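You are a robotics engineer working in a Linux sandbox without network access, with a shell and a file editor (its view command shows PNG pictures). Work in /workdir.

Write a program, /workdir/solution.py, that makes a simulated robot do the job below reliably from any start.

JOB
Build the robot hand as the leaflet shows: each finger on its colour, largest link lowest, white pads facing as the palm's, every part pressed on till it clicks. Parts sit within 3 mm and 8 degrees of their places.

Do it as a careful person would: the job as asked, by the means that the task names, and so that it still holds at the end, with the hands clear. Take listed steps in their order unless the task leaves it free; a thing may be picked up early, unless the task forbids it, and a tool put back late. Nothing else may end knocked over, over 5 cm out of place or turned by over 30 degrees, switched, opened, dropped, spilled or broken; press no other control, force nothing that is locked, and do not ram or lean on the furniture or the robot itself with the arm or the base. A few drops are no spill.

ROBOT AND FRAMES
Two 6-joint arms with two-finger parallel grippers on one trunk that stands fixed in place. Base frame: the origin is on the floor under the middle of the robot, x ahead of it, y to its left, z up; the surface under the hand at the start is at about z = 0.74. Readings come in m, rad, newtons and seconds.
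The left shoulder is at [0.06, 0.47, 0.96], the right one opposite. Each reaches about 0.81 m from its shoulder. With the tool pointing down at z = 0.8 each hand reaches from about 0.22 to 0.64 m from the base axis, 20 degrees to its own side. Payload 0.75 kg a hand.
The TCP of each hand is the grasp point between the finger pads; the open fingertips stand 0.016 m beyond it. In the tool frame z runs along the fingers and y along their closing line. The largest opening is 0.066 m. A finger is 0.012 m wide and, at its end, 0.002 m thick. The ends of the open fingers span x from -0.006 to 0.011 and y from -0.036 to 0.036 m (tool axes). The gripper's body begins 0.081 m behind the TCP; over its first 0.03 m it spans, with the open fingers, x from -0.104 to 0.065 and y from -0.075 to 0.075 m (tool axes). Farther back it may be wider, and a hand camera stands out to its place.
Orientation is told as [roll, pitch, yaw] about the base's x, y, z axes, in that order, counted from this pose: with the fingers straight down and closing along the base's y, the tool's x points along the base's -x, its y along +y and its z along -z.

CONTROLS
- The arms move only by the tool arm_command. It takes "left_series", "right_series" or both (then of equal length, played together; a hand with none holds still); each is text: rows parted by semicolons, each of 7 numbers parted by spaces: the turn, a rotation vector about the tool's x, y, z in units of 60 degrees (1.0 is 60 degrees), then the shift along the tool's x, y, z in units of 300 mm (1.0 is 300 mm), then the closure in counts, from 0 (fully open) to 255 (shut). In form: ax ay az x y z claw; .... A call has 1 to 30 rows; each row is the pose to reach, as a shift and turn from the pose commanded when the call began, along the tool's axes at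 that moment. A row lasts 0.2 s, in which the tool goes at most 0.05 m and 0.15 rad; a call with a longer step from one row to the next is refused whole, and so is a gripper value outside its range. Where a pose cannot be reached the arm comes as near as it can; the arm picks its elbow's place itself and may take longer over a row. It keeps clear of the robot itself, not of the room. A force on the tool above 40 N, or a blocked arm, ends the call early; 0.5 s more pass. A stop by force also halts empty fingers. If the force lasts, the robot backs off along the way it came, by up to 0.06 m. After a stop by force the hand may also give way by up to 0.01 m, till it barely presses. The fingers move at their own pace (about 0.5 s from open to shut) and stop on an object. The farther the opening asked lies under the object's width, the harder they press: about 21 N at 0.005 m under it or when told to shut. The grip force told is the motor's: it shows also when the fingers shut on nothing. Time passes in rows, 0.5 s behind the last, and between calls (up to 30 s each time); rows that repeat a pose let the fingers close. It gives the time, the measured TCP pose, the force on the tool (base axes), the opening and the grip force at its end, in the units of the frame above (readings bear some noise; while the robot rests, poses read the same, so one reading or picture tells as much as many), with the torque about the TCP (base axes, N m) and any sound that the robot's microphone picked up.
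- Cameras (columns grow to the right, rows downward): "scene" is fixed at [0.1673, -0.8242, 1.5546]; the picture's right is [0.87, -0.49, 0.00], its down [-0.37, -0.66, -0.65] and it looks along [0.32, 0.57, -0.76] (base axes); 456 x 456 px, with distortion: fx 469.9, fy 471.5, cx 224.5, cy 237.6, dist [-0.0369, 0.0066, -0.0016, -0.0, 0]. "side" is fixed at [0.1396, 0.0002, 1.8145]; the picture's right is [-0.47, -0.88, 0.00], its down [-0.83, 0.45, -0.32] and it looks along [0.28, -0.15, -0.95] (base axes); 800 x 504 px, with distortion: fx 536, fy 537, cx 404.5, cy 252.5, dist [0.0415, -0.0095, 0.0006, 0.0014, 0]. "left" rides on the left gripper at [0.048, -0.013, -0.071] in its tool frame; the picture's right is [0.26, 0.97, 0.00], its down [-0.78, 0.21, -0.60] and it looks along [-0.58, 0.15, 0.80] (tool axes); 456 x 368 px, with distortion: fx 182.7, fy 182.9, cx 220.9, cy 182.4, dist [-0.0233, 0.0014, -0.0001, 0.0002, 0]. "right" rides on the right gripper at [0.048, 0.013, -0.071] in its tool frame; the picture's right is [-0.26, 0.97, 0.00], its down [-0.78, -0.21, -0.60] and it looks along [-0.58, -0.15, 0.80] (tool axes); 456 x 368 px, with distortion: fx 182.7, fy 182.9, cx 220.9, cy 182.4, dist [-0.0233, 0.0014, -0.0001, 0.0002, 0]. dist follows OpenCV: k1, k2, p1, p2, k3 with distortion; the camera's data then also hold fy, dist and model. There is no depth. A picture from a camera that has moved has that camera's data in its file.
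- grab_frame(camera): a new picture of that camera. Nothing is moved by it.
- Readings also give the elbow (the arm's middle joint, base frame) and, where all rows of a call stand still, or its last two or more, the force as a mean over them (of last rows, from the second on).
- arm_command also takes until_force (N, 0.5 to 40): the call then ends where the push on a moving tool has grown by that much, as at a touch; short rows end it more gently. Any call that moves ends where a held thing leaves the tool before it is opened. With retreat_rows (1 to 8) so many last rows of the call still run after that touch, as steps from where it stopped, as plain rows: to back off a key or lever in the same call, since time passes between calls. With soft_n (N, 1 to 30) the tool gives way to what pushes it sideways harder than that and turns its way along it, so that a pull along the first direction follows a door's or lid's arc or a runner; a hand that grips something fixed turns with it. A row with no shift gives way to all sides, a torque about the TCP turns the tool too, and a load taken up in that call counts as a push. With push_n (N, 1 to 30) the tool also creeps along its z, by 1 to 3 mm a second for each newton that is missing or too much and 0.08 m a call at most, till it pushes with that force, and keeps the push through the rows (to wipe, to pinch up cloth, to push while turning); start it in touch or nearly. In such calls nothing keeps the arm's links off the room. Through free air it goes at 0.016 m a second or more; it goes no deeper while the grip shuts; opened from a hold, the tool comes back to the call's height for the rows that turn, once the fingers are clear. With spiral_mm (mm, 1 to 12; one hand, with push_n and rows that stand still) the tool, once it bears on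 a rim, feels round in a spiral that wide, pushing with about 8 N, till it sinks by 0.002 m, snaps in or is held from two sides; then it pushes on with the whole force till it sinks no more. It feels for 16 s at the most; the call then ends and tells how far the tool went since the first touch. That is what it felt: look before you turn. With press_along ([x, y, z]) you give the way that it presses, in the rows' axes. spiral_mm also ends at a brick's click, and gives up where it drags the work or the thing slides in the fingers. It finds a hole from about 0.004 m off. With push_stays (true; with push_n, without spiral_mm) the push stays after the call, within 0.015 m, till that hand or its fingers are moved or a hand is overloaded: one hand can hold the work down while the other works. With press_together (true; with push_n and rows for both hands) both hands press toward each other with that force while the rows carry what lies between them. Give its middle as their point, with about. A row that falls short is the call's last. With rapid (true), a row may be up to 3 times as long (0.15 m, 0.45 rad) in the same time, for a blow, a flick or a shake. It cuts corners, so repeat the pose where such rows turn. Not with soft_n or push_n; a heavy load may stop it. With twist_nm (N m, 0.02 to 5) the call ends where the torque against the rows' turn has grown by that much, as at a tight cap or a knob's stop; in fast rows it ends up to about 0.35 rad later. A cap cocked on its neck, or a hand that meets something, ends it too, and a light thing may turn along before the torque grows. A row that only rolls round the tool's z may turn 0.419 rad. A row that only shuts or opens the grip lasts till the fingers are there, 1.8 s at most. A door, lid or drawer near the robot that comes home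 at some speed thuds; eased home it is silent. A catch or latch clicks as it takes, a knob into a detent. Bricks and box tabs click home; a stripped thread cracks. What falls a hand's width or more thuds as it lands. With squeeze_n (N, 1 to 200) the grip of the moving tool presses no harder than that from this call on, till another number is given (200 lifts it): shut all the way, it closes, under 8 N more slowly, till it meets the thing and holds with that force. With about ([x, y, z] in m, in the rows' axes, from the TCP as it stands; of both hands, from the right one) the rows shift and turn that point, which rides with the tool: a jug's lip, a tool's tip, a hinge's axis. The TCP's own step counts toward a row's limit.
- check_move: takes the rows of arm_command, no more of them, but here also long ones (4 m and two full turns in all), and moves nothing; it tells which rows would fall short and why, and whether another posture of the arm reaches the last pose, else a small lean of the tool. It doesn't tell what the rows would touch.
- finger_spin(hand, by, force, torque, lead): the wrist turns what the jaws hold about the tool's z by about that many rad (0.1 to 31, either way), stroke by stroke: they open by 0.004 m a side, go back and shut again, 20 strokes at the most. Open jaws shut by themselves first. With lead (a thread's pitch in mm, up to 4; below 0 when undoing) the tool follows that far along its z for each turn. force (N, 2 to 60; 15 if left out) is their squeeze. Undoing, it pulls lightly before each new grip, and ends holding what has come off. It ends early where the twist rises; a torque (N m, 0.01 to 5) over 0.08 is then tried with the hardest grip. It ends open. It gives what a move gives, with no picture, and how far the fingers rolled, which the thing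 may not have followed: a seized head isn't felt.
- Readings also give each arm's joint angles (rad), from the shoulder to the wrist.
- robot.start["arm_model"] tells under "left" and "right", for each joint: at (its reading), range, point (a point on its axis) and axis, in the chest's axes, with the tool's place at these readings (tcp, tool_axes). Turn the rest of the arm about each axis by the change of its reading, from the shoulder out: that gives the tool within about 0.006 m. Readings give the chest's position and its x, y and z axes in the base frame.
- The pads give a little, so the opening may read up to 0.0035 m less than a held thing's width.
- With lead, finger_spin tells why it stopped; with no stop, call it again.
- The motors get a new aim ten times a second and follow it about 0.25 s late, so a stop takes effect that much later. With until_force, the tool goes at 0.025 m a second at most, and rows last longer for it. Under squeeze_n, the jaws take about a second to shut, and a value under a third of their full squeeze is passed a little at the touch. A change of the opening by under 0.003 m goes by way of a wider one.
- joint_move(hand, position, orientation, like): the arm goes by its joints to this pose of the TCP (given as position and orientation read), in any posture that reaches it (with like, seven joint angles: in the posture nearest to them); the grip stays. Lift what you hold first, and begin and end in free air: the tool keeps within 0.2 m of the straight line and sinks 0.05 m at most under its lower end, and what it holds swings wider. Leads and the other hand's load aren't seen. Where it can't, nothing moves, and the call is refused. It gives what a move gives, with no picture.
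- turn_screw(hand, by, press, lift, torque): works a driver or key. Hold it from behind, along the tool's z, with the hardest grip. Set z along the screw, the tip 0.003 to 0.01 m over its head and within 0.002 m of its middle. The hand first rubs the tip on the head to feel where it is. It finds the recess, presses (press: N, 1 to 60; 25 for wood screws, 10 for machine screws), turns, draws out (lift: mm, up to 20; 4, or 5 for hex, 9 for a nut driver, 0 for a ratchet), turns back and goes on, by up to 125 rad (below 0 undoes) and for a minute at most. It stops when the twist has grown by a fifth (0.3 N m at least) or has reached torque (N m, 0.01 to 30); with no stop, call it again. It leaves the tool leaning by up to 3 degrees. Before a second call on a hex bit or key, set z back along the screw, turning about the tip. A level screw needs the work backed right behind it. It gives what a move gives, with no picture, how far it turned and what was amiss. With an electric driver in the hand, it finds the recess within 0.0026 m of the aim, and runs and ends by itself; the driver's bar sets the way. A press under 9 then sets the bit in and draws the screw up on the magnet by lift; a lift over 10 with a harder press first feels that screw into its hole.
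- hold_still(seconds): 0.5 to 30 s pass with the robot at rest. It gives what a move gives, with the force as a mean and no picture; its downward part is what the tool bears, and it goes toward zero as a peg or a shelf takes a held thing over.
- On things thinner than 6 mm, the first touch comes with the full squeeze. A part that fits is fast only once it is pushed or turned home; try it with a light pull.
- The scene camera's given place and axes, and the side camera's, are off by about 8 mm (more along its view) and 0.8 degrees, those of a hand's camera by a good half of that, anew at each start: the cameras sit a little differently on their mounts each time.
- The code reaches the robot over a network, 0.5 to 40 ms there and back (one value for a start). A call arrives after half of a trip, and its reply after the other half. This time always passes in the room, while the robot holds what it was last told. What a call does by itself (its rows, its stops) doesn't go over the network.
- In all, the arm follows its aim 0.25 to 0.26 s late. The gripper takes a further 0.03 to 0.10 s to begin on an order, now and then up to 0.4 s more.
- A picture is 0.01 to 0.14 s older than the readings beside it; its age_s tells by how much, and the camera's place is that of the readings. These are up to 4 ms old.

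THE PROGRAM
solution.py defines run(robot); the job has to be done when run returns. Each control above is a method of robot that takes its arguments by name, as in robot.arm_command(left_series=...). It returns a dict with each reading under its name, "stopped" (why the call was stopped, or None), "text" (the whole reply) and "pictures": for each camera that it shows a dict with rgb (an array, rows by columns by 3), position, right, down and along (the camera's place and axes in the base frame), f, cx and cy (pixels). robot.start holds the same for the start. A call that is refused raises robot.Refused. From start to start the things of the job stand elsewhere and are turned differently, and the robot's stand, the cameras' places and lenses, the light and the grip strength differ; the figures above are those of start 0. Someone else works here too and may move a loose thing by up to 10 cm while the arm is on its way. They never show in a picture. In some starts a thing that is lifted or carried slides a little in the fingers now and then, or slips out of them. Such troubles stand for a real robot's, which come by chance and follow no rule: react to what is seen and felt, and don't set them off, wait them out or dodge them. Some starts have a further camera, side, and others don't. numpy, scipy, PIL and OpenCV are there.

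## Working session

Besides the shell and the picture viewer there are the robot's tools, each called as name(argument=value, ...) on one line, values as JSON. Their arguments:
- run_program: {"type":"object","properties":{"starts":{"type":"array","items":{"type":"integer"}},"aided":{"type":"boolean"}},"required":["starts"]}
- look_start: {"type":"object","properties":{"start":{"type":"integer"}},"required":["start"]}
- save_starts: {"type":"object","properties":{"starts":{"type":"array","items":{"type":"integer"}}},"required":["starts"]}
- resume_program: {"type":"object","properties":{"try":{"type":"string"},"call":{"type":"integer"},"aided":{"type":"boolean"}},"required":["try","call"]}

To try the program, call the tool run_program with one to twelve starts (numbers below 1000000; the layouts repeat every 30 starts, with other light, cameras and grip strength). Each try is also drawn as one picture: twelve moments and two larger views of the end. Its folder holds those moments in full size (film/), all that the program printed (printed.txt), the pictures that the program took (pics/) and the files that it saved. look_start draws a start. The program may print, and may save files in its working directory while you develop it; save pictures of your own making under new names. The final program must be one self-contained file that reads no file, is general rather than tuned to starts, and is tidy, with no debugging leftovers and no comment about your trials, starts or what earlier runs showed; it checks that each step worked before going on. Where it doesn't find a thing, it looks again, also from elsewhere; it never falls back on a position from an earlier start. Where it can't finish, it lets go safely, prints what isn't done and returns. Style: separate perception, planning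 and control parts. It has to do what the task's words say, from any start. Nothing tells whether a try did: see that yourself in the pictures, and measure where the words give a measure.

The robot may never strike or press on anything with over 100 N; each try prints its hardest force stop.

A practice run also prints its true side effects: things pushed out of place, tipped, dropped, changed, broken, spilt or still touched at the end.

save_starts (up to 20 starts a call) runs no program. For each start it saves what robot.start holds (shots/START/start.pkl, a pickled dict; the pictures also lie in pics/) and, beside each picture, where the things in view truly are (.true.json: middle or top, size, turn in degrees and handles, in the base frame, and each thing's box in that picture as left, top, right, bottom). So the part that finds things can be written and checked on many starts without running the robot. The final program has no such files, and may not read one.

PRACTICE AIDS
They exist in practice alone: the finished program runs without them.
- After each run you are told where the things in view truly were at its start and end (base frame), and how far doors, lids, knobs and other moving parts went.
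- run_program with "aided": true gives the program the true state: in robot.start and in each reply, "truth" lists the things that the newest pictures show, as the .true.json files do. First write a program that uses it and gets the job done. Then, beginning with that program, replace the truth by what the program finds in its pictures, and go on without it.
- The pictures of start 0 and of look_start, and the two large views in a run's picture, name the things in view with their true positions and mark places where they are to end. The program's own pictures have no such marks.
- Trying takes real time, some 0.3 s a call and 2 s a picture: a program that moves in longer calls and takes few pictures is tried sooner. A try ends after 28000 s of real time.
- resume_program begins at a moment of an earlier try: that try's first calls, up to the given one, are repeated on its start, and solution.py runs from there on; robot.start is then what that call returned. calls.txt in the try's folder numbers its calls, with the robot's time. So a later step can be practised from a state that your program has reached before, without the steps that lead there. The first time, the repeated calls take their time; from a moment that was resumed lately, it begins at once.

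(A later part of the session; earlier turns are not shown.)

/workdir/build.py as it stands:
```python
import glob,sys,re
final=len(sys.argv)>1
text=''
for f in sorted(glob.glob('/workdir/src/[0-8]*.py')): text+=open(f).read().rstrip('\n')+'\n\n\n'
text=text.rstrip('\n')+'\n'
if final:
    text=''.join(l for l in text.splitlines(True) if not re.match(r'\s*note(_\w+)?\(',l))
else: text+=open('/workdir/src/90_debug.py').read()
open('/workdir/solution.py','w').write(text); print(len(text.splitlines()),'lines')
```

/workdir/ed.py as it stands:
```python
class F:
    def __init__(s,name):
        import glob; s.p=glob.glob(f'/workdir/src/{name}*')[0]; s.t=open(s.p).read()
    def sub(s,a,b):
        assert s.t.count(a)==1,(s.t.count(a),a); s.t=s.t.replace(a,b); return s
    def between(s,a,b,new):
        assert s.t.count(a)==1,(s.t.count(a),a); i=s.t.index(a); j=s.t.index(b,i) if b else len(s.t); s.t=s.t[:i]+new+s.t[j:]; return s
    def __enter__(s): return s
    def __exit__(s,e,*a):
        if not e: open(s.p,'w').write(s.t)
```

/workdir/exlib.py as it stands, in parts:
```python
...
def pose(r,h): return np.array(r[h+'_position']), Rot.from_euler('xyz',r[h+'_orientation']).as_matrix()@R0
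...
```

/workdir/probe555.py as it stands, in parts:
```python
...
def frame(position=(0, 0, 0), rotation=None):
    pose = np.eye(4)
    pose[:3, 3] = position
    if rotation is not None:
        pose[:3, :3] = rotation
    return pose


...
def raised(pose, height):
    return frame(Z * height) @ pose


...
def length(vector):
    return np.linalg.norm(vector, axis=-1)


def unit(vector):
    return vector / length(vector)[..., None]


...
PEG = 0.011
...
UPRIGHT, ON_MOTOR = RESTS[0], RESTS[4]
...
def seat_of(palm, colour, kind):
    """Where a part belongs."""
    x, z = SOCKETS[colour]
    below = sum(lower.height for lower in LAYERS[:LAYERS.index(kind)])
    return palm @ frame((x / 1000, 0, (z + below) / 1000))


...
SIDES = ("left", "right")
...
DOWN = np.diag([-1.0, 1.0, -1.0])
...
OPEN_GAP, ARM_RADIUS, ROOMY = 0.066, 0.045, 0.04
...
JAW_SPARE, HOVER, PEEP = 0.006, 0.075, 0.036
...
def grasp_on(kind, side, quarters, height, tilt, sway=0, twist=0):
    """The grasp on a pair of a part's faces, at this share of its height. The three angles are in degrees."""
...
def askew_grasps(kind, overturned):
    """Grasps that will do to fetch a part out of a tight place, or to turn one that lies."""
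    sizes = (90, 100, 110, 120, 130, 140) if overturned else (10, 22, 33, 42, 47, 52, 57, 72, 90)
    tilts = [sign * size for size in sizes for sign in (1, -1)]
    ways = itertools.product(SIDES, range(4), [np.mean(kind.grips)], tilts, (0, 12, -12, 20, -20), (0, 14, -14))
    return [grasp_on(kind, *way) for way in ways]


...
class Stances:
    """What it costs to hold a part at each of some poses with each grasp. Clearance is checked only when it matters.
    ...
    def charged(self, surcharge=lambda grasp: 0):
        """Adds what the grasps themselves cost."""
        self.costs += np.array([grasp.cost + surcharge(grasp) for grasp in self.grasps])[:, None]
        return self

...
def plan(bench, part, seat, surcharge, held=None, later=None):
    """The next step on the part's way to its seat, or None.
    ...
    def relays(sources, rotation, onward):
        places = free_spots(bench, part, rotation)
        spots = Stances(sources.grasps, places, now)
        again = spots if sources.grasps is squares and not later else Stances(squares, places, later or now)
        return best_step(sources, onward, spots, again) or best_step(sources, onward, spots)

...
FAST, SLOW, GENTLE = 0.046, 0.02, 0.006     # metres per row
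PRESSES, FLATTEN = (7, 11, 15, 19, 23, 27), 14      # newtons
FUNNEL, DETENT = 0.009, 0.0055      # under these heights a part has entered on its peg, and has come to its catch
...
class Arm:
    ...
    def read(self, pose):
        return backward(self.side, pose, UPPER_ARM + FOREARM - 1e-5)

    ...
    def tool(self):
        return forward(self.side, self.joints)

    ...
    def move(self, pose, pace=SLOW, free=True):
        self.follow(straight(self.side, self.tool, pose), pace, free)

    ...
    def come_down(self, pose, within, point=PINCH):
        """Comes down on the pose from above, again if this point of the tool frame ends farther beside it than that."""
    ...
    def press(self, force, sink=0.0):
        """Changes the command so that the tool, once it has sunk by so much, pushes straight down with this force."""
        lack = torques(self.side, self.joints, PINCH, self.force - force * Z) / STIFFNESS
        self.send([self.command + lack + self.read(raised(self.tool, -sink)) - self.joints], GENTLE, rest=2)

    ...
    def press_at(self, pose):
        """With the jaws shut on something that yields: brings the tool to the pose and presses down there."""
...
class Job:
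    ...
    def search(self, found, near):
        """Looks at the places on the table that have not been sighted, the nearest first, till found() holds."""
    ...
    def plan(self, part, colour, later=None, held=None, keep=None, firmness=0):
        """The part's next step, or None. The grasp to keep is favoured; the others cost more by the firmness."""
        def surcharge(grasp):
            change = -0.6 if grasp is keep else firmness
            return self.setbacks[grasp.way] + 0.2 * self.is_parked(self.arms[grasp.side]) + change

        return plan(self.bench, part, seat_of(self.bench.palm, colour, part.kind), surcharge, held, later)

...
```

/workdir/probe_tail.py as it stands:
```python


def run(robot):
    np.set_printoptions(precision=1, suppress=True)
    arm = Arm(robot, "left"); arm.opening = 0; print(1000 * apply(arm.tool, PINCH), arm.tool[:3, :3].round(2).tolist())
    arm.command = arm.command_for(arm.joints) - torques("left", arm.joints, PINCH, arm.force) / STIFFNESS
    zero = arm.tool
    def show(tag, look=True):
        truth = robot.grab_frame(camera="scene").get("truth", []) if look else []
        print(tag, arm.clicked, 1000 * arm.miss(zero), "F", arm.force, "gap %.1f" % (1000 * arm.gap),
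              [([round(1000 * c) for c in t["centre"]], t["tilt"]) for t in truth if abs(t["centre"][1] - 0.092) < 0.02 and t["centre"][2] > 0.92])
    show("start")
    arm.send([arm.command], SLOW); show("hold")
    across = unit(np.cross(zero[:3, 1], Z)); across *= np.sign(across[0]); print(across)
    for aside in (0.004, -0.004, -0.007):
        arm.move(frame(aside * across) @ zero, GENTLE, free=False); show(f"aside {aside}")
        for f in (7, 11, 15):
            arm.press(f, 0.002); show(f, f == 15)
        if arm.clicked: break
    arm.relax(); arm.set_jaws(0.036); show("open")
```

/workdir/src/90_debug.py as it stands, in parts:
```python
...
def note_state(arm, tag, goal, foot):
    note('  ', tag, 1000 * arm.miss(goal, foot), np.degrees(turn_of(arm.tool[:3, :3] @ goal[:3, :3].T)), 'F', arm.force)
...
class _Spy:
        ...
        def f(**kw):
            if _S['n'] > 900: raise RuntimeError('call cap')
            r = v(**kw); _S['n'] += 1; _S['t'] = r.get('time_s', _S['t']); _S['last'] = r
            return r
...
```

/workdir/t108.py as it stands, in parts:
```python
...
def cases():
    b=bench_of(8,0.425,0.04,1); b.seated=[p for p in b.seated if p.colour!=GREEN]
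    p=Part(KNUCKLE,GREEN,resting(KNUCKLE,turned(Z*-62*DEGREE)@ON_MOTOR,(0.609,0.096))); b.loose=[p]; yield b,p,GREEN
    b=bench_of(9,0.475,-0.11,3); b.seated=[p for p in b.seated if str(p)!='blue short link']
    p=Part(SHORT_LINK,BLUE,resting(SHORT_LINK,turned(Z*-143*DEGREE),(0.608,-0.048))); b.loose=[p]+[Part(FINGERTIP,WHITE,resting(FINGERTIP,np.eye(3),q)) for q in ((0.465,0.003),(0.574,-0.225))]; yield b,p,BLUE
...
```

resume_program(try="042_start555", call=449, aided=true)

```text
start 555: the program ran to its end; ended at 769 s after 12 calls; force stops 0; side effects: none; picture: runs/045_start555/film.png
truly, at the start (base frame, m): red knuckle middle [0.338, -0.116, 0.768], turned -3.0 degrees; red long link middle [0.405, -0.118, 0.763], turned 9.0 degrees; red short link middle [0.543, 0.053, 0.758], turned 43.0 degrees; fingertip middle [0.645, 0.252, 0.755], turned 74.0 degrees; green knuckle middle [0.34, 0.381, 0.768], turned 70.0 degrees; green long link middle [0.456, -0.116, 0.763], turned -77.0 degrees; green short link middle [0.345, 0.284, 0.758], turned 31.0 degrees; fingertip middle [0.348, -0.363, 0.755], turned -144.0 degrees; blue knuckle middle [0.436, -0.277, 0.768], turned 67.0 degrees; blue long link middle [0.505, -0.315, 0.763], turned -3.0 degrees; blue short link middle [0.306, 0.178, 0.758], turned 96.0 degrees; fingertip middle [0.46, 0.176, 0.755], turned -163.0 degrees; yellow knuckle middle [0.401, 0.186, 0.768], turned -107.0 degrees; yellow long link middle [0.352, -0.305, 0.763], turned 26.0 degrees; yellow short link middle [0.524, 0.156, 0.758], turned -104.0 degrees; fingertip middle [0.239, 0.081, 0.755], turned -110.0 degrees
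truly, at the end (base frame, m): red knuckle middle [0.429, 0.092, 0.864], turned -90.0 degrees; red long link middle [0.432, 0.092, 0.905], turned -89.0 degrees; red short link middle [0.431, 0.092, 0.936], turned -89.0 degrees; fingertip middle [0.425, -0.012, 0.957], turned 9.0 degrees; green knuckle middle [0.428, 0.04, 0.864], turned -90.0 degrees; green long link middle [0.428, 0.04, 0.905], turned -91.0 degrees; green short link middle [0.424, 0.04, 0.935], turned -90.0 degrees; fingertip middle [0.425, -0.067, 0.914], turned 6.0 degrees; blue knuckle middle [0.428, -0.012, 0.864], turned -90.0 degrees; blue long link middle [0.428, -0.012, 0.905], turned -90.0 degrees; blue short link middle [0.424, -0.012, 0.935], turned -90.0 degrees; fingertip middle [0.434, 0.092, 0.958], turned 0.0 degrees; yellow knuckle middle [0.428, -0.068, 0.821], turned -90.0 degrees; yellow long link middle [0.428, -0.068, 0.862], turned -91.0 degrees; yellow short link middle [0.424, -0.067, 0.892], turned -90.0 degrees; fingertip middle [0.426, 0.04, 0.957], turned 83.0 degrees
[434.7  97.6 953.3] [[0.96, -0.06, 0.28], [-0.07, -1.0, 0.04], [0.28, -0.06, -0.96]]
start False [0. 0. 0.] F [ 1.   0.8 22.7] gap 22.9 [([424, 91, 935], 1), ([429, 91, 959], 14)]
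hold False [-0.5  0.  -0.8] F [ 1.1  1.  23.2] gap 23.0 [([424, 91, 935], 1), ([428, 91, 959], 12)]
[ 1.  -0.1 -0. ]
aside 0.004 False [ 5.8 -1.4 -1. ] F [-5.2  5.2 -1.7] gap 22.9 [([430, 91, 936], 4), ([434, 91, 959], 9)]
7 True [ 6.4  0.  -1.8] F [ 2.3 -2.6 16.9] gap 22.9 []
11 True [ 6.6 -0.4 -1.8] F [-2.  -0.1  8.7] gap 22.9 []
15 True [ 6.5 -0.6 -2.3] F [ 3.  -1.  17.5] gap 22.9 [([431, 91, 936], 5), ([435, 91, 958], 7)]
open True [ 8.4 -1.5 -1.7] F [0.5 0.  0.4] gap 36.1 [([431, 92, 936], 5), ([434, 92, 958], 6)]
```

```bash
cd /workdir && cp backup/final_d.py solution.py
```

```text
(no output)
```

```bash
cd /workdir && sed -i 's/for aside in (0.004, -0.004, -0.007)/for aside in (-0.003, 0.003)/' probe_tail.py && cat backup/final_d.py probe_tail.py > solution.py
```

```text
(no output)
```

resume_program(try="042_start555", call=449, aided=true)

```text
start 555: the program ran to its end; ended at 769 s after 12 calls; force stops 0; side effects: none; picture: runs/046_start555/film.png
truly, at the start (base frame, m): red knuckle middle [0.338, -0.116, 0.768], turned -3.0 degrees; red long link middle [0.405, -0.118, 0.763], turned 9.0 degrees; red short link middle [0.543, 0.053, 0.758], turned 43.0 degrees; fingertip middle [0.645, 0.252, 0.755], turned 74.0 degrees; green knuckle middle [0.34, 0.381, 0.768], turned 70.0 degrees; green long link middle [0.456, -0.116, 0.763], turned -77.0 degrees; green short link middle [0.345, 0.284, 0.758], turned 31.0 degrees; fingertip middle [0.348, -0.363, 0.755], turned -144.0 degrees; blue knuckle middle [0.436, -0.277, 0.768], turned 67.0 degrees; blue long link middle [0.505, -0.315, 0.763], turned -3.0 degrees; blue short link middle [0.306, 0.178, 0.758], turned 96.0 degrees; fingertip middle [0.46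, 0.176, 0.755], turned -163.0 degrees; yellow knuckle middle [0.401, 0.186, 0.768], turned -107.0 degrees; yellow long link middle [0.352, -0.305, 0.763], turned 26.0 degrees; yellow short link middle [0.524, 0.156, 0.758], turned -104.0 degrees; fingertip middle [0.239, 0.081, 0.755], turned -110.0 degrees
truly, at the end (base frame, m): red knuckle middle [0.428, 0.092, 0.864], turned -90.0 degrees; red long link middle [0.428, 0.092, 0.904], turned -89.0 degrees; red short link middle [0.424, 0.092, 0.935], turned -90.0 degrees; fingertip middle [0.425, -0.012, 0.957], turned 9.0 degrees; green knuckle middle [0.428, 0.04, 0.864], turned -90.0 degrees; green long link middle [0.428, 0.04, 0.905], turned -91.0 degrees; green short link middle [0.424, 0.04, 0.935], turned -90.0 degrees; fingertip middle [0.425, -0.067, 0.914], turned 6.0 degrees; blue knuckle middle [0.428, -0.012, 0.864], turned -90.0 degrees; blue long link middle [0.428, -0.012, 0.905], turned -90.0 degrees; blue short link middle [0.424, -0.012, 0.935], turned -90.0 degrees; fingertip middle [0.425, 0.092, 0.957], turned 0.0 degrees; yellow knuckle middle [0.428, -0.068, 0.821], turned -90.0 degrees; yellow long link middle [0.428, -0.068, 0.862], turned -91.0 degrees; yellow short link middle [0.424, -0.067, 0.892], turned -90.0 degrees; fingertip middle [0.426, 0.04, 0.957], turned 83.0 degrees
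[434.7  97.6 953.3] [[0.96, -0.06, 0.28], [-0.07, -1.0, 0.04], [0.28, -0.06, -0.96]]
start False [0. 0. 0.] F [ 1.   0.8 22.7] gap 22.9 [([424, 91, 935], 1), ([429, 91, 959], 14)]
hold False [-0.5  0.  -0.8] F [ 1.1  1.  23.2] gap 23.0 [([424, 91, 935], 1), ([428, 91, 959], 12)]
[ 1.  -0.1 -0. ]
aside -0.003 False [-0.7 -0.2 -1.5] F [ 2.2 -3.3 -4.5] gap 22.9 [([425, 92, 935], 1), ([428, 92, 959], 9)]
7 False [-1.1 -0.8 -1.7] F [ 2.1 -1.8 10.7] gap 22.9 []
11 False [-1.1 -0.9 -1.7] F [-2.3  2.7  7.6] gap 22.9 []
15 True [-2.   0.7 -3.9] F [ 2.6 -1.9 19.4] gap 22.9 [([424, 92, 935], 0), ([425, 92, 957], 1)]
open True [ 0.3  0.1 -3.3] F [-0.2  0.6 -0.1] gap 36.0 [([424, 92, 935], 0), ([425, 92, 957], 0)]
```

```bash
cd /workdir && cp backup/final_d.py solution.py; cat src/90_debug.py | sed -n 1,67p; grep -h -B9 -A3 "press 27" runs/0[23]*/log.txt | cut -c1-170 | head -120
```

```text
# ---- development logging ----
import pickle, time, traceback
np.set_printoptions(linewidth=220, suppress=True, precision=1)
_LOG = open('log.txt', 'w', buffering=1); _DATA = open('data.pkl', 'wb'); _T0 = time.time(); _S = dict(t=0, n=0, pic=0, truth={})
def note(*a):
    print('%4.0f %5.1f c%d p%d' % (time.time() - _T0, _S['t'], _S['n'], _S['pic']), *[('%.2f' % x if isinstance(x, float) else x) for x in a], file=_LOG)
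def _dump(*a): pickle.dump(a, _DATA); _DATA.flush()
def note_picture(arm, picture):
    job = _S['job']; b = job.bench; _S['pic'] += 1
    pic = dict(picture); pic['rgb'] = cv2.imencode('.png', picture['rgb'])[1]
    pp = lambda L: [(p.kind.name, p.colour, p.pose, p.weight, p.votes) for p in L]
    _dump('pic', _S['pic'], arm.side, pic, arm.reading, arm.errors, arm.eye, arm.gap, arm.part and (arm.part.kind.name, arm.part.colour, arm.held),
          b and (b.palm, b.leaflet, pp(b.loose), pp(b.seated)), _S['last'].get('truth'))
def note_move(arm, n, r):
    extra = [l for l in r['text'].split('\n') if l.strip() and not l.startswith(('left_', 'right_', 'chest', 'time_s', 'left joints', 'right joints', 'stops so far'))]
    if extra: note('  reply', extra)
    _dump('move', _S['n'], arm.side, arm.command, arm.reading, arm.trend, arm.bias, r[arm.side + '_ft_force'], r[arm.side + '_wrist_torque'], arm.gap, n, extra)
def note_goal(arm, q, free):
    _dump('goal', _S['n'], arm.side, q - arm.errors, arm.reading, free)
def note_state(arm, tag, goal, foot):
    note('  ', tag, 1000 * arm.miss(goal, foot), np.degrees(turn_of(arm.tool[:3, :3] @ goal[:3, :3].T)), 'F', arm.force)
def note_step(job, part, step):
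    g = step.grasp; R = g.tool[:3, :3] @ DOWN
    note('STEP', str(part), g.side, 'final' if step.final else 'relay', 'cost %.1f' % step.cost, 'face %.0f tilt %.0f h %.0f' % (np.degrees(heading(R[:, 1])) - 90, np.degrees(np.arctan2(-R[2, 0], R[2, 2])), 1000 * apply(g.tool, PINCH)[2]), 1000 * part.centre, '' if g.square else 'ASKEW %s' % g.tool[:3, 1].round(2).tolist(), 'upright' if part.upright else 'LYING', part.votes)
def note_bench(job, tag):
    b = job.bench
    note('BENCH', tag, 'leaflet', None if b.leaflet is None else (1000 * b.leaflet[:2, 3], round(np.degrees(heading(b.leaflet[:3, 0])))), '; '.join('%s %s w%.0f' % (p, (1000 * p.centre[:2]).round(), p.weight) for p in b.loose))
def note_in_hand(arm, pose, share):
    h = inverse(arm.tool) @ pose; c = arm.part.shape.centre
    note('in hand', float(share), 1000 * (apply(h, c) - apply(arm.held, c)), np.degrees(turn_of(h[:3, :3] @ arm.held[:3, :3].T)), 'gap %.1f' % (1000 * arm.gap))
def note_calibration(job, palm):
    r = collections.defaultdict(list)
    for s in job.sightings:
        a = job.arms[s.side]; r[s.side].append(1000 * length(apply(forward(s.side, s.reading + a.errors) @ a.eye @ s.palm, s.point) - apply(palm, s.point)))
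    note('calibrated', *['%s n%d med %.1f max %.1f %s' % (k[0], len(v), np.median(v), max(v), np.degrees(job.arms[k].errors)) for k, v in r.items()], 1000 * palm[:3, 3])
def note_leans(fingers, looks):
    for colour, its in zip(fingers, zip(*looks)):
        note('lean', COLOURS[colour], 1000 * joint_shift(its)[:2], *['az%.0f %s %.0f' % (np.degrees(heading(-v)), 1000 * s[:2], e) for v, s, e in its])
def note_truth(names=('fingertip',)):
    note('truth', [(t['name'][:9], t['centre'], t['tilt']) for t in _S['last'].get('truth', []) if t['name'] in names])
def load_state(job, path):
    st = pickle.load(open(path, 'rb')); KN = {k.name: k for k in LAYERS}; b = st['bench']
    job.bench = Bench(b[0], b[1]); job.bench.loose, job.bench.seated = [[Part(KN[k], c, p, w, v) for k, c, p, w, v in L] for L in b[2:4]]
    for k, c in st.get('add', []):
        job.bench.seated.append(Part(KN[k], WHITE if k == 'fingertip' else c, seat_of(b[0], c, KN[k])))
    for side, a in job.arms.items():
        a.errors, a.eye = st[side]; a.mount = a.eye; a.mount_share = 1; a.synchronise()
    job.calibrate = lambda: None
class _Spy:
    def __init__(s, robot): s._r = robot
    def __getattr__(s, k):
        v = getattr(s._r, k)
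        if k in ('start', 'Refused'): return v
        def f(**kw):
            if _S['n'] > 900: raise RuntimeError('call cap')
            r = v(**kw); _S['n'] += 1; _S['t'] = r.get('time_s', _S['t']); _S['last'] = r
            return r
        return f
_run, _init = run, Job.__init__
def _init2(self, robot): _S['job'] = self; _init(self, robot)
Job.__init__ = _init2
def run(robot):
    try: _run(_Spy(robot))
    except Exception: note(traceback.format_exc()); print(traceback.format_exc()[-600:])
    note('END cpu %.0f' % time.process_time())
2069 1123.2 c546 p83 support 0.72 [-1.7 -1.8  0.1]
2069 1123.2 c546 p83 retry 1.93 [-1.4 -1.2  1.9]
2079 1131.9 c548 p83    above [-0.1 -0.1 18.1] [-0.2  0.3 -0.1] F [6.4 3.4 2.3]
2080 1133.2 c549 p83    on peg [0.4 0.1 9.5] [ 0.5 -0.7 -0.1] F [4.5 3.2 3.2]
2082 1134.5 c550 p83    press 7 False [1.8 0.5 8.4] [ 0.7 -1.1  0.1] F [1.6 1.2 3. ]
2085 1136.0 c551 p83    press 11 False [ 0.7 -0.3  1.6] [ 0.4 -0.6 -0. ] F [ 0.4 -0.4  9. ]
2088 1137.4 c552 p83    press 15 False [ 1.6 -1.   1.3] [ 0.4 -0.9 -0. ] F [-1.2  0.1 16.2]
2090 1138.7 c553 p83    press 19 False [ 0.6 -2.  -1.5] [ 0.2 -0.6 -0.3] F [ 0.  -0.4 19.1]
2093 1140.0 c554 p83    press 23 False [-0.4 -2.8 -4.2] [-0.2 -0.4 -0.1] F [-2.1 -0.8 20.1]
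2096 1141.5 c555 p83    press 27 False [ -8.3  -4.8 -31.2] [-2.2  2.9  0.1] F [0.6 0.5 0.5]
2104 1143.0 c557 p84 assembly 0.67 [ 0.2  0.7 -0.4] [ 0. -0. -0.]
2105 1143.0 c557 p84 in hand 0.61 [ 6.1 -0.1 10.8] [ 0.4 -0.  -0.1] gap 22.3
2105 1143.0 c557 p84 support 0.43 [-0.5 -1.4 -0. ]
--
2158 857.2 c484 p84 retry 1.79 [-1.3 -1.5  1.8]
2181 864.0 c488 p84    above [-0.2  1.1 14.3] [0.1 0.5 0. ] F [ 0.3 -0.1  1.4]
2184 865.1 c489 p84    on peg [-0.1 -2.4  9.3] [-0.9  0.2  0.2] F [ 1.4 -0.1 10.7]
2189 866.3 c490 p84    press 7 False [ 2.8 -3.4  8.8] [-1.5 -0.4  0.8] F [1.7 0.  7.9]
2193 867.6 c491 p84    press 11 False [ 4.9 -1.1  5.6] [-1.2 -0.9  0.8] F [-0.6  0.3  7.2]
2200 869.1 c492 p84    press 15 False [ 4.5 -0.5  2.9] [-1.1 -0.8  0.8] F [ 0.5 -0.7 18.5]
2204 870.2 c493 p84    press 19 False [ 4.7 -0.7  1.7] [-1.  -0.9  0.9] F [ 0.5 -0.5 20.3]
2209 871.3 c494 p84    press 23 False [ 4.4 -0.5 -0.3] [-1.1 -0.9  0.8] F [-1.1  0.5 21.6]
2215 872.6 c495 p84   reply ['heard: snap']
2215 872.6 c495 p84    press 27 True [  0.7   3.1 -10.5] [ 0.3 -0.1  0.5] F [-1.1  0.  21.4]
2220 874.1 c496 p84    flatten [  0.7   3.  -10.6] [ 0.2 -0.   0.6] F [ 0.1  0.1 14.8]
2230 877.5 c499 p84 calibrated l n26 med 0.8 max 2.6 [-0.5  0.  -0.4 -0.3 -2.  -1.6] r n10 med 1.4 max 2.4 [-0.4  0.2 -0.6 -0.7  1.2  1.4] [430.7 135.3 740.6]
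2230 877.5 c499 p84 BENCH fingertip leaflet (array([645.5, -25.4]), -16) fingertip [810. 483.] w1
```

```bash
cd /workdir && grep -n "def find_in_hand" -A32 src/30_perception.py; cat > e5.py <<'EOF'
import sys; sys.path.append('/workdir')
from ed import F
with F('50') as f:
    f.sub('''FUNNEL, DETENT = 0.009, 0.0055      # under these heights a part has entered on its peg, and has come to its catch
''','''FUNNEL, DETENT = 0.009, 0.0055      # under these heights a part has entered on its peg, and has come to its catch
ROCKS = (0.003, -0.006, 0.003)      # the steps to the side that free a part which sits cocked on its peg
''')
    f.between('    def press_on(self, goal):','    def press_at(self, pose):','''    def bear_down(self, goal):
        """Presses the held part ever harder, till it clicks or proves to be beside its peg. Whether it has jammed."""
        foot = self.held[:3, 3]
        lowest = self.miss(goal, foot)[2]
        for force in PRESSES:
            self.press(force, np.clip(lowest, 0, 0.003))
            note_state(self, f"press {force} {self.clicked}", goal, foot)
            miss = self.miss(goal, foot)
            if self.clicked or length(miss[:2]) > 0.006 or miss[2] < -0.007:
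                return False
            if miss[2] < lowest - 0.001:
                lowest = miss[2]
            elif miss[2] > (DETENT if force > 16 else FUNNEL):
                return False
        return True

    def press_on(self, goal):
        """Lowers the held part over its peg and presses it on. Whether it jammed and had to be rocked."""
        foot, self.clicked, rocked = self.held[:3, 3], False, False
        self.come_down(raised(goal, PEG + 0.005), 0.0012, foot)
        note_state(self, "above", goal, foot)
        self.move(raised(goal, 0.005), GENTLE, free=False)
        note_state(self, "on peg", goal, foot)
        for aside in ROCKS:
            if not self.bear_down(goal):
                break
            self.move(frame(aside * unit(np.cross(goal[:3, 1], Z))) @ self.tool, GENTLE, free=False)
            note_state(self, "rocked", goal, foot)
            goal, rocked = frame(self.miss(goal, foot) * (1, 1, 0)) @ goal, True
        if self.clicked:
            self.press(FLATTEN)
            note_state(self, "flatten", goal, foot)
        return rocked

''')
with F('60') as f:
    f.sub('''            if arm.press_on(goal):
''','''            self.jostled |= arm.press_on(goal)
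            if arm.clicked:
''')
with F('40') as f:
    f.sub('''def grasp_in_hand(planned''','''@functools.cache
def awkward_grasps(kind):
    """Grasps from all round, for a part that none of the others gets at."""
    sizes = (0, 15, 26, 33, 40, 47, 53, 60, 67, 75, 90, 105, 120, 135)
    tilts = sorted({sign * size for size in sizes for sign in (1, -1)})
    sways, twists = (0, 12, -12, 20, -20, 30, -30), (0, 14, -14, 28, -28)
    ways = itertools.product(SIDES, range(4), [np.mean(kind.grips)], tilts, sways, twists)
    return [grasp for way in ways if (grasp := grasp_on(kind, *way)).span < OPEN_GAP - JAW_SPARE]


def grasp_in_hand(planned''')
    f.between('''        if not held:
            grasps = Stances(askew''','''    best = None
    for step, enough''','''        if held:
            yield relays(sources, DOWN @ held.tool[:3, :3].T, Stances(squares, seats.poses)), np.inf
            return
        yield from fetches(askew_grasps(part.kind, part.overturned))
        if part.studied:
            yield from fetches(awkward_grasps(part.kind))

''')
    f.sub('''    def options():
''','''    def fetches(grasps):
        """Steps that fetch the part out with one of these grasps: to stand it up, else to lay it down elsewhere."""
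        cheapest = Stances(grasps, poses, now).charged(surcharge).cheapest(24)
        sources = Stances([grasp for grasp, _ in cheapest], poses, now).charged(surcharge)
        yield relays(sources, UPRIGHT, seats), np.inf
        if not part.upright:
            rotation = ON_MOTOR if part.overturned else part.pose[:3, :3]
            yield relays(sources, rotation, Stances(squares, seats.poses)), np.inf

    def options():
''')
EOF
python e5.py && python build.py && cat lib.py | head -20 && cat > t110.py <<'EOF'
from t108 import *
for b,p,c in cases():
    for st in (False,True):
        p.studied=st; t=time.time()
        s=plan(b,p,seat_of(b.palm,c,p.kind),lambda g:0)
        print(p,st,s and (s.grasp.way[1:],s.final,s.cost,s.target[:3,3],s.target[:3,2]),'%.1f s'%(time.time()-t))
EOF
OMP_NUM_THREADS=1 python t110.py; python --version
```

```text
562:def find_in_hand(view, jaws, body, others, askew):
563-    """The pose of the part between the jaws, and the share of its edges that are met.
564-
565-    A swing about the closing line shows but faintly, so it is believed only if it meets clearly more edges.
566-    """
567-    def fitted(guesses, swing):
568-        return best_fit(view, [body], [jaws] + others, guesses, 0.75, shift=(0.003, 0.0007, 0.003),
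569-                        turn=(wobble, swing, wobble), reach=6, axes=tool[:3, :3], pivot=apply(tool, PINCH))
570-
571-    (shape, pose), tool, wobble = body, jaws[1], 0.1 if askew else 0.02
572-    motion, share = unswung, _ = fitted(slides(tool, pose), 0.03)
573-    for swing in (0, 0.25, -0.25, 0.5, -0.5):
574-        if share < 0.9:
575-            guess = turned_about(apply(unswung @ pose, shape.centre), swing * tool[:3, 1]) @ unswung
576-            swung, its_share = fitted([fitted([guess], 0.3)[0]], 0.3)
577-            if its_share > share + (0.1 if motion is unswung else 0.02):
578-                motion, share = swung, its_share
579-    shrink = SHRINK if shape.stuff[0] in COLOURS else 0
580-    return frame(shrink * unit(view.eye - apply(pose, shape.centre))) @ motion @ pose, share
2388 lines
import glob,os,pickle
def note(*a): pass
note_leans=note_picture=note_move=note_goal=note_state=note_step=note_bench=note_in_hand=note_calibration=note
for _f in sorted(glob.glob('/workdir/src/[0-8]*.py')): exec(compile(open(_f).read(),_f,'exec'))
KN={k.name:k for k in LAYERS}; NAMES={v:k for k,v in COLOURS.items()}
def records(run):
    f=open(sorted(glob.glob(f'/workdir/runs/{run.rstrip(chr(47))}*/data.pkl'),key=len)[0],'rb'); out=[]
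    while True:
        try: out.append(pickle.load(f))
        except Exception: return out
def unpack(r):
    _,no,side,pic,reading,errors,eye,gap,held,b,truth=r
    pic=dict(pic); pic['rgb']=cv2.imdecode(pic['rgb'],1)
    tool=forward(side,reading+errors); view=View(pic,tool@eye); bench=None
    if b:
        bench=Bench(b[0],b[1]); bench.loose,bench.seated=[[Part(KN[k],c,p,w,v) for k,c,p,w,v in L] for L in b[2:4]]
    part=held and Part(KN[held[0]],held[1],tool@held[2])
    return dict(no=no,side=side,pic=pic,tool=tool,view=view,bench=bench,part=part,jaws=(jaws_shape(round(gap*1000,1)),tool),truth=truth)
def draw(view,bodies,scale=2,others=[]):
    img=cv2.resize(np.clip(view.image*150,0,255).astype(np.uint8)[...,::-1].copy(),None,fx=scale,fy=scale,interpolation=cv2.INTER_CUBIC)
green knuckle False None 0.7 s
green knuckle True (('left', 1, -120, 0, -14), False, np.float64(10.495536097841207), array([0.511, 0.388, 0.762]), array([-0.035, -0.999,  0.   ])) 4.9 s
blue short link False None 0.9 s
blue short link True (('right', 3, -33, -20, -28), False, np.float64(13.696412572173664), array([ 0.51 , -0.359,  0.74 ]), array([0., 0., 1.])) 3.8 s
Python 3.13.15
```

```bash
cd /workdir && grep -n "def slides" -A12 src/30_perception.py; python - <<'EOF'
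import glob,re
for f in sorted(glob.glob('runs/0*/log.txt')):
    L=open(f).read().split('\n')
    for i,l in enumerate(L):
        m=re.search(r'ASKEW (\[[^\]]*\])',l)
        if m:
            v=sorted(abs(x) for x in eval(m[1]))
            if v[2]<0.995:
                nxt=[x for x in L[i+1:i+12] if 'in hand' in x or 'MISHAP' in x][:1]
                print(f[5:18],l.split('STEP')[1][:75],m[1],'|',nxt and nxt[0].split(' p',1)[1][:90])
EOF
```

```text
552:def slides(tool, pose):
553-    """Ways in which a held part may have shifted since it had this pose, the smallest first."""
554-    pinch, y, z = apply(tool, PINCH), tool[:3, 1], tool[:3, 2]
555-    face = max([*pose[:3, :3].T, *-pose[:3, :3].T], key=lambda normal: normal @ y)
556-    squared = turned_about(pinch, np.cross(face, y))
557-    down = unit(y[2] * y - Z + 1e-6 * z)
558-    ways = sorted(itertools.product((0, 1, -1), (0, 1, -1, 2, 3)), key=length)
559-    return [np.eye(4)] + [frame(0.006 * (aside * np.cross(down, y) + sunk * down)) @ squared for aside, sunk in ways]
560-
561-
562-def find_in_hand(view, jaws, body, others, askew):
563-    """The pose of the part between the jaws, and the share of its edges that are met.
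564-
018_start1/lo  fingertip right relay cost 8.1 face 0 tilt -22 h 14 [574.5 -88.4 754.9] AS [0.0, 0.98, 0.21] | 25 in hand 0.96 [ 0.8 -0.1 -1. ] [-5.6 -0.5  1.7] gap 23.2
018_start2/lo  blue short link right relay cost 9.0 face -256 tilt -33 h 17 [594.8 -28.9  [-0.95, -0.24, 0.21] | 27 in hand 0.84 [-0.8 -0.4 -2.2] [-15.8   2.9  -5.6] gap 23.5
020_start2/lo  blue short link right relay cost 9.1 face -256 tilt -33 h 17 [596.5 -28.8  [-0.95, -0.24, 0.21] | 24 in hand 0.87 [ 1.9 -0.9  0.2] [-17.5   1.6  -4.8] gap 23.3
020_start21/l  green knuckle right relay cost 8.3 face -166 tilt -33 h 31 [601.  -15.3 76 [0.24, -0.95, 0.21] | 27 in hand 0.90 [-5.  -0.9  1.6] [-5.8  1.8 -6.1] gap 40.4
020_start29/l  yellow short link right relay cost 7.3 face -166 tilt -42 h 17 [599.5 -28. [0.24, -0.97, 0.0] | 29 in hand 0.84 [ 1.8 -0.  -3.3] [-8.2  1.5 -9.8] gap 23.0
020_start3/lo  fingertip right relay cost 9.8 face -256 tilt -47 h 14 [637. -19. 756.] AS [-0.97, -0.24, 0.0] | 21 in hand 0.93 [-1.3  0.  -0.5] [ 0.7  0.  -0.4] gap 23.0
022_start2/lo  blue short link right relay cost 9.2 face -256 tilt -33 h 17 [595.1 -28.5  [-0.95, -0.24, 0.21] | 19 in hand 0.86 [-2.5 -0.6 -4.1] [-16.1   1.6  -4.7] gap 23.0
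022_start29/l  yellow short link right relay cost 7.3 face -166 tilt -42 h 17 [599.6 -28. [0.24, -0.97, 0.0] | 25 in hand 0.73 [-2.7 -0.   1.2] [ -9.3   1.2 -12.3] gap 23.1
023_start302/  blue short link right relay cost 8.9 face 90 tilt -33 h 17 [593.8 -25.8 75 [-0.98, 0.0, 0.21] | 19 in hand 0.92 [-1.9 -0.  -1. ] [-9.4  0.5  6.1] gap 23.1
024_start303/  fingertip right relay cost 9.9 face 14 tilt -47 h 14 [638.  -17.5 756.2] A [-0.24, 0.97, 0.0] | 32 in hand 0.84 [-1.4 -0.3 -0.3] [-0.4  0.2 -0.5] gap 23.0
024_start307/  yellow short link right relay cost 7.6 face 14 tilt -22 h 17 [576.  -89.1  [-0.24, 0.95, 0.21] | 25 in hand 0.96 [ 1.2 -0.4 -0.6] [-16.4   2.2  -8.3] gap 23.0
024_start309/  yellow knuckle left relay cost 7.4 face -180 tilt 33 h 31 [594.1 250.1 759 [-0.0, -0.98, 0.21] | 27 in hand 0.90 [-0.7  0.2  0.2] [-5.2 -0.5 -3.5] gap 38.8
024_start315/  red short link right relay cost 7.0 face 0 tilt -22 h 17 [531.1  -7.6 757. [0.0, 0.98, 0.21] | 26 in hand 0.98 [-1.  -0.6 -0.7] [-7.3  0.6  3.5] gap 23.4
025_start323/  blue knuckle right relay cost 11.1 face -104 tilt -90 h 31 [528.8 -87.8 75 [0.95, -0.24, -0.21] | 35 in hand 0.98 [ 1.9 -0.4 -3.6] [ 6.9 -1.4 -9.9] gap 35.2
025_start329/  yellow short link right relay cost 7.3 face -166 tilt -42 h 17 [599.  -28. [0.24, -0.97, 0.0] | 26 in hand 0.81 [-3.7 -0.2  0.5] [-8.6  0.  -9.4] gap 22.8
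026_start347/  yellow short link right relay cost 6.9 face -76 tilt -33 h 17 [198.4 -13.7 [0.97, 0.24, 0.0] | 57 in hand 0.91 [ 3.9 -0.3 -4. ] [ -9.7  -0.  -13.9] gap 23.4
028_start362/  blue short link right relay cost 9.5 face 90 tilt -33 h 17 [594.7 -26.1 75 [-0.98, 0.0, 0.21] | 23 in hand 0.92 [-1.8 -0.1 -2.7] [-10.8   0.2   5.6] gap 22.9
028_start370/  green short link left relay cost 11.4 face -104 tilt -90 h 17 [398.6 -25.5 [0.97, -0.24, 0.0] | 85 in hand 0.91 [ 0.3 -0.2 -2.7] [12.6  1.2  1.3] gap 23.0
033_start520/  blue knuckle right relay cost 11.2 face -104 tilt 47 h 31 [ 492.4 -345.4   [0.91, -0.23, 0.34] | 65 in hand 0.92 [-2.   0.2 -0.9] [-20.    1.5  -4.5] gap 35.1
034_start302/  blue short link right relay cost 8.5 face 90 tilt -33 h 17 [596.1 -24.9 75 [-0.98, 0.0, 0.21] | 25 in hand 0.96 [-0.3 -0.2 -2.4] [-12.5   0.3   5. ] gap 23.2
037_start412/  green knuckle left relay cost 10.1 face -180 tilt -90 h 31 [395.1  42.4 75 [-0.0, -0.98, -0.21] | 40 in hand 0.78 [ 1.7  0.2 -1.6] [ 0.1 -0.3 -4.1] gap 39.8
037_start412/  fingertip right relay cost 10.2 face 0 tilt -90 h 14 [223.7 -58.7 751. ] A [0.0, 0.98, 0.21] | 83 in hand 0.78 [ 2.1 -0.5 -0.3] [-0.5  0.1  4.2] gap 23.2
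037_start419/  yellow short link right relay cost 7.3 face -166 tilt -42 h 17 [599.9 -27. [0.24, -0.97, 0.0] | 26 in hand 0.72 [-1.  -0.2 -1.9] [-10.8   0.4 -11.5] gap 22.9
037_start421/  fingertip right relay cost 8.1 face 0 tilt -22 h 14 [573.7 -87.5 754.9] AS [0.0, 0.98, 0.21] | 21 in hand 0.83 [-0.5 -0.1 -0.6] [-2.5  0.  -0.1] gap 23.0
```

run_program(starts=[548,549,555], aided=true)

```text
start 548: the program ran to its end; ended at 804 s after 462 calls; force stops 0; side effects: none; picture: runs/047_start548/film.png
truly, at the start (base frame, m): red knuckle middle [0.293, -0.086, 0.768], turned 60.0 degrees; red long link middle [0.332, 0.038, 0.763], turned 96.0 degrees; red short link middle [0.31, -0.299, 0.758], turned 128.0 degrees; fingertip middle [0.422, 0.19, 0.755], turned 100.0 degrees; green knuckle middle [0.541, 0.09, 0.768], turned -90.0 degrees; green long link middle [0.422, -0.131, 0.763], turned 85.0 degrees; green short link middle [0.271, -0.016, 0.758], turned -64.0 degrees; fingertip middle [0.387, -0.206, 0.755], turned 39.0 degrees; blue knuckle middle [0.445, -0.394, 0.768], turned 142.0 degrees; blue long link middle [0.504, -0.124, 0.763], turned 114.0 degrees; blue short link middle [0.336, 0.323, 0.758], turned 149.0 degrees; fingertip middle [0.283, 0.041, 0.755], turned -74.0 degrees; yellow knuckle middle [0.323, 0.156, 0.768], turned -63.0 degrees; yellow long link middle [0.511, -0.204, 0.763], turned 121.0 degrees; yellow short link middle [0.244, 0.25, 0.758], turned -157.0 degrees; fingertip middle [0.53, 0.282, 0.755], turned 142.0 degrees
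truly, at the end (base frame, m): red knuckle middle [0.428, 0.092, 0.864], turned -90.0 degrees; red long link middle [0.428, 0.092, 0.904], turned -90.0 degrees; red short link middle [0.424, 0.092, 0.935], turned -90.0 degrees; fingertip middle [0.425, 0.092, 0.957], turned -113.0 degrees; green knuckle middle [0.428, 0.04, 0.863], turned -90.0 degrees; green long link middle [0.428, 0.04, 0.904], turned -90.0 degrees; green short link middle [0.424, 0.04, 0.935], turned -90.0 degrees; fingertip middle [0.425, -0.068, 0.914], turned 51.0 degrees; blue knuckle middle [0.427, -0.012, 0.864], turned -90.0 degrees; blue long link middle [0.427, -0.012, 0.904], turned -91.0 degrees; blue short link middle [0.424, -0.012, 0.935], turned -90.0 degrees; fingertip middle [0.425, 0.04, 0.957], turned 129.0 degrees; yellow knuckle middle [0.428, -0.068, 0.82], turned -90.0 degrees; yellow long link middle [0.428, -0.068, 0.861], turned -89.0 degrees; yellow short link middle [0.424, -0.068, 0.892], turned -90.0 degrees; fingertip middle [0.425, -0.012, 0.957], turned 137.0 degrees
The hand is built.

start 549: the program ran to its end; ended at 745 s after 433 calls; force stops 0; side effects: none; picture: runs/047_start549/film.png
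truly, at the start (base frame, m): red knuckle middle [0.315, -0.304, 0.768], turned -124.0 degrees; red long link middle [0.361, -0.46, 0.763], turned -76.0 degrees; red short link middle [0.536, -0.293, 0.758], turned 102.0 degrees; fingertip middle [0.465, 0.003, 0.755], turned -82.0 degrees; green knuckle middle [0.389, 0.054, 0.768], turned -99.0 degrees; green long link middle [0.481, -0.266, 0.763], turned 41.0 degrees; green short link middle [0.309, -0.224, 0.758], turned -31.0 degrees; fingertip middle [0.308, -0.113, 0.755], turned 145.0 degrees; blue knuckle middle [0.571, -0.117, 0.768], turned -100.0 degrees; blue long link middle [0.552, -0.354, 0.763], turned -129.0 degrees; blue short link middle [0.624, 0.012, 0.758], turned -138.0 degrees; fingertip middle [0.376, 0.118, 0.755], turned 135.0 degrees; yellow knuckle middle [0.651, 0.235, 0.768], turned -155.0 degrees; yellow long link middle [0.488, -0.397, 0.763], turned 136.0 degrees; yellow short link middle [0.376, -0.163, 0.758], turned 144.0 degrees; fingertip middle [0.574, -0.225, 0.755], turned -110.0 degrees
truly, at the end (base frame, m): red knuckle middle [0.478, -0.058, 0.864], turned -90.0 degrees; red long link middle [0.478, -0.058, 0.905], turned -90.0 degrees; red short link middle [0.474, -0.058, 0.935], turned -90.0 degrees; fingertip middle [0.475, -0.058, 0.957], turned -176.0 degrees; green knuckle middle [0.478, -0.11, 0.864], turned -90.0 degrees; green long link middle [0.478, -0.11, 0.905], turned -90.0 degrees; green short link middle [0.475, -0.11, 0.935], turned -90.0 degrees; fingertip middle [0.475, -0.218, 0.914], turned 137.0 degrees; blue knuckle middle [0.478, -0.162, 0.864], turned -90.0 degrees; blue long link middle [0.478, -0.162, 0.905], turned -90.0 degrees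; blue short link middle [0.475, -0.162, 0.935], turned -89.0 degrees; fingertip middle [0.476, -0.11, 0.957], turned 37.0 degrees; yellow knuckle middle [0.478, -0.218, 0.82], turned -90.0 degrees; yellow long link middle [0.477, -0.218, 0.861], turned -90.0 degrees; yellow short link middle [0.474, -0.218, 0.892], turned -90.0 degrees; fingertip middle [0.476, -0.162, 0.958], turned -143.0 degrees
The hand is built.

start 555: the program ran to its end; ended at 836 s after 488 calls; force stops 0; side effects: none; picture: runs/047_start555/film.png
truly, at the start (base frame, m): red knuckle middle [0.338, -0.116, 0.768], turned -3.0 degrees; red long link middle [0.405, -0.118, 0.763], turned 9.0 degrees; red short link middle [0.543, 0.053, 0.758], turned 43.0 degrees; fingertip middle [0.645, 0.252, 0.755], turned 74.0 degrees; green knuckle middle [0.34, 0.381, 0.768], turned 70.0 degrees; green long link middle [0.456, -0.116, 0.763], turned -77.0 degrees; green short link middle [0.345, 0.284, 0.758], turned 31.0 degrees; fingertip middle [0.348, -0.363, 0.755], turned -144.0 degrees; blue knuckle middle [0.436, -0.277, 0.768], turned 67.0 degrees; blue long link middle [0.505, -0.315, 0.763], turned -3.0 degrees; blue short link middle [0.306, 0.178, 0.758], turned 96.0 degrees; fingertip middle [0.46, 0.176, 0.755], turned -163.0 degrees; yellow knuckle middle [0.401, 0.186, 0.768], turned -107.0 degrees; yellow long link middle [0.352, -0.305, 0.763], turned 26.0 degrees; yellow short link middle [0.524, 0.156, 0.758], turned -104.0 degrees; fingertip middle [0.239, 0.081, 0.755], turned -110.0 degrees
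truly, at the end (base frame, m): red knuckle middle [0.428, 0.092, 0.863], turned -90.0 degrees; red long link middle [0.428, 0.092, 0.904], turned -90.0 degrees; red short link middle [0.424, 0.092, 0.935], turned -90.0 degrees; fingertip middle [0.425, -0.012, 0.957], turned -22.0 degrees; green knuckle middle [0.428, 0.04, 0.864], turned -89.0 degrees; green long link middle [0.428, 0.04, 0.904], turned -90.0 degrees; green short link middle [0.424, 0.04, 0.935], turned -89.0 degrees; fingertip middle [0.425, -0.068, 0.914], turned 16.0 degrees; blue knuckle middle [0.428, -0.012, 0.864], turned -90.0 degrees; blue long link middle [0.428, -0.012, 0.905], turned -90.0 degrees; blue short link middle [0.424, -0.012, 0.935], turned -89.0 degrees; fingertip middle [0.425, 0.04, 0.957], turned 7.0 degrees; yellow knuckle middle [0.428, -0.068, 0.821], turned -90.0 degrees; yellow long link middle [0.428, -0.068, 0.861], turned -90.0 degrees; yellow short link middle [0.424, -0.068, 0.892], turned -90.0 degrees; fingertip middle [0.425, 0.092, 0.957], turned 106.0 degrees
The hand is built.
```

```bash
cd /workdir && cp backup/final_d.py solution.py; ls -d runs/047*; for r in runs/047*; do echo == $r; grep -E "MISHAP|ASKEW|rocked|press 2|lean|END|Traceback|room|studied|gone|replanned" $r/log.txt | cut -c1-190 | tail -40; done
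```

```text
runs/047_start548
runs/047_start549
runs/047_start555
== runs/047_start548
 285 332.1 c177 p32 replanned (False, np.float64(3.6364004250413076))
 450 492.8 c273 p42 MISHAP stopped in row 12 (left hand): the held thing left the tool; the commanded pose is now the measured one
 472 511.3 c284 p46 studied yellow short link [259.4 236.9 755.9] True [  0.  -24.5 -31.  -40.5]
 797 799.7 c461 p70 lean red [0.2 0.3] az-119 [0.7 1.1] 48 az-143 [0.4 0.5] 66 az-88 [ 0.2 -3.6] 19
 797 799.7 c461 p70 lean green [0.2 0.1] az-124 [0.5 1. ] 62 az-158 [0.5 0.1] 98 az-88 [ 0.3 -0.9] 13
 797 799.7 c461 p70 lean blue [0.1 0.4] az-131 [1.1 1.6] 84 az-176 [0.7 0.3] 126 az-87 [-0.1  1. ] 108
 797 799.7 c461 p70 lean yellow [-0.1  0.2] az-141 [-0.9 -0.3] 82 az164 [-0.6  0.3] 100 az-85 [0.1 0.2] 77
 799 803.5 c462 p70 END cpu 55
== runs/047_start549
 173 191.7 c96 p28 replanned (True, np.float64(0.174026642710318))
 679 681.9 c398 p59 replanned (False, np.float64(5.615886540023561))
 736 741.1 c432 p65 lean red [-0.7 -0.5] az-104 [-0.5 -0.1] 41 az-156 [-0.3 -0. ] 40 az140 [-0.6 -0.7] 128
 736 741.1 c432 p65 lean green [ 0.2 -0.4] az-107 [0.4 0.8] 46 az-172 [ 0.6 -0.3] 101 az129 [ 0.7 -1.3] 97
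 736 741.1 c432 p65 lean blue [0.5 0.5] az-111 [1.4 3.1] 87 az171 [1.6 0.4] 92 az121 [ 1.6 -2.2] 69
 736 741.1 c432 p65 lean yellow [-0.7  0.1] az-119 [-0.8 -0.1] 109 az154 [-1.4  0.4] 94 az116 [-0.7  0.7] 47
 738 745.4 c433 p65 END cpu 56
== runs/047_start555
 126 141.9 c64 p26 room red short link [551.1  51.5 758. ] inf 9.37
 142 159.8 c74 p28 replanned (False, np.float64(3.4886572590382285))
 554 597.4 c348 p57 replanned (True, np.float64(0.6731932954486094))
 664 693.4 c410 p64 MISHAP the jaws did not meet the part's width
 671 701.9 c415 p65 gone fingertip [248.   79.  754.7] 15.79
 681 713.4 c419 p67 studied fingertip [271.2 175.4 755.8] True [0. 0. 0. 0.]
 806 831.9 c487 p84 lean red [0.3 0.6] az-120 [0.7 1.4] 55 az-144 [0.5 0.7] 68 az-89 [ 0.1 -2.2] 15
 806 831.9 c487 p84 lean green [0.3 0.7] az-125 [0.3 0.7] 58 az-159 [0.4 0.8] 95 az-89 [ 0.3 -1.1] 9
 806 831.9 c487 p84 lean blue [ 0.2 -0.2] az-132 [1.1 0.8] 82 az-177 [ 0.4 -0.3] 120 az-88 [0.1 0.6] 103
 806 831.9 c487 p84 lean yellow [-0.1  0.9] az-143 [-0.9  0.4] 95 az163 [-0.4  1. ] 100 az-87 [0.  0.2] 96
 808 835.8 c488 p84 END cpu 52
```

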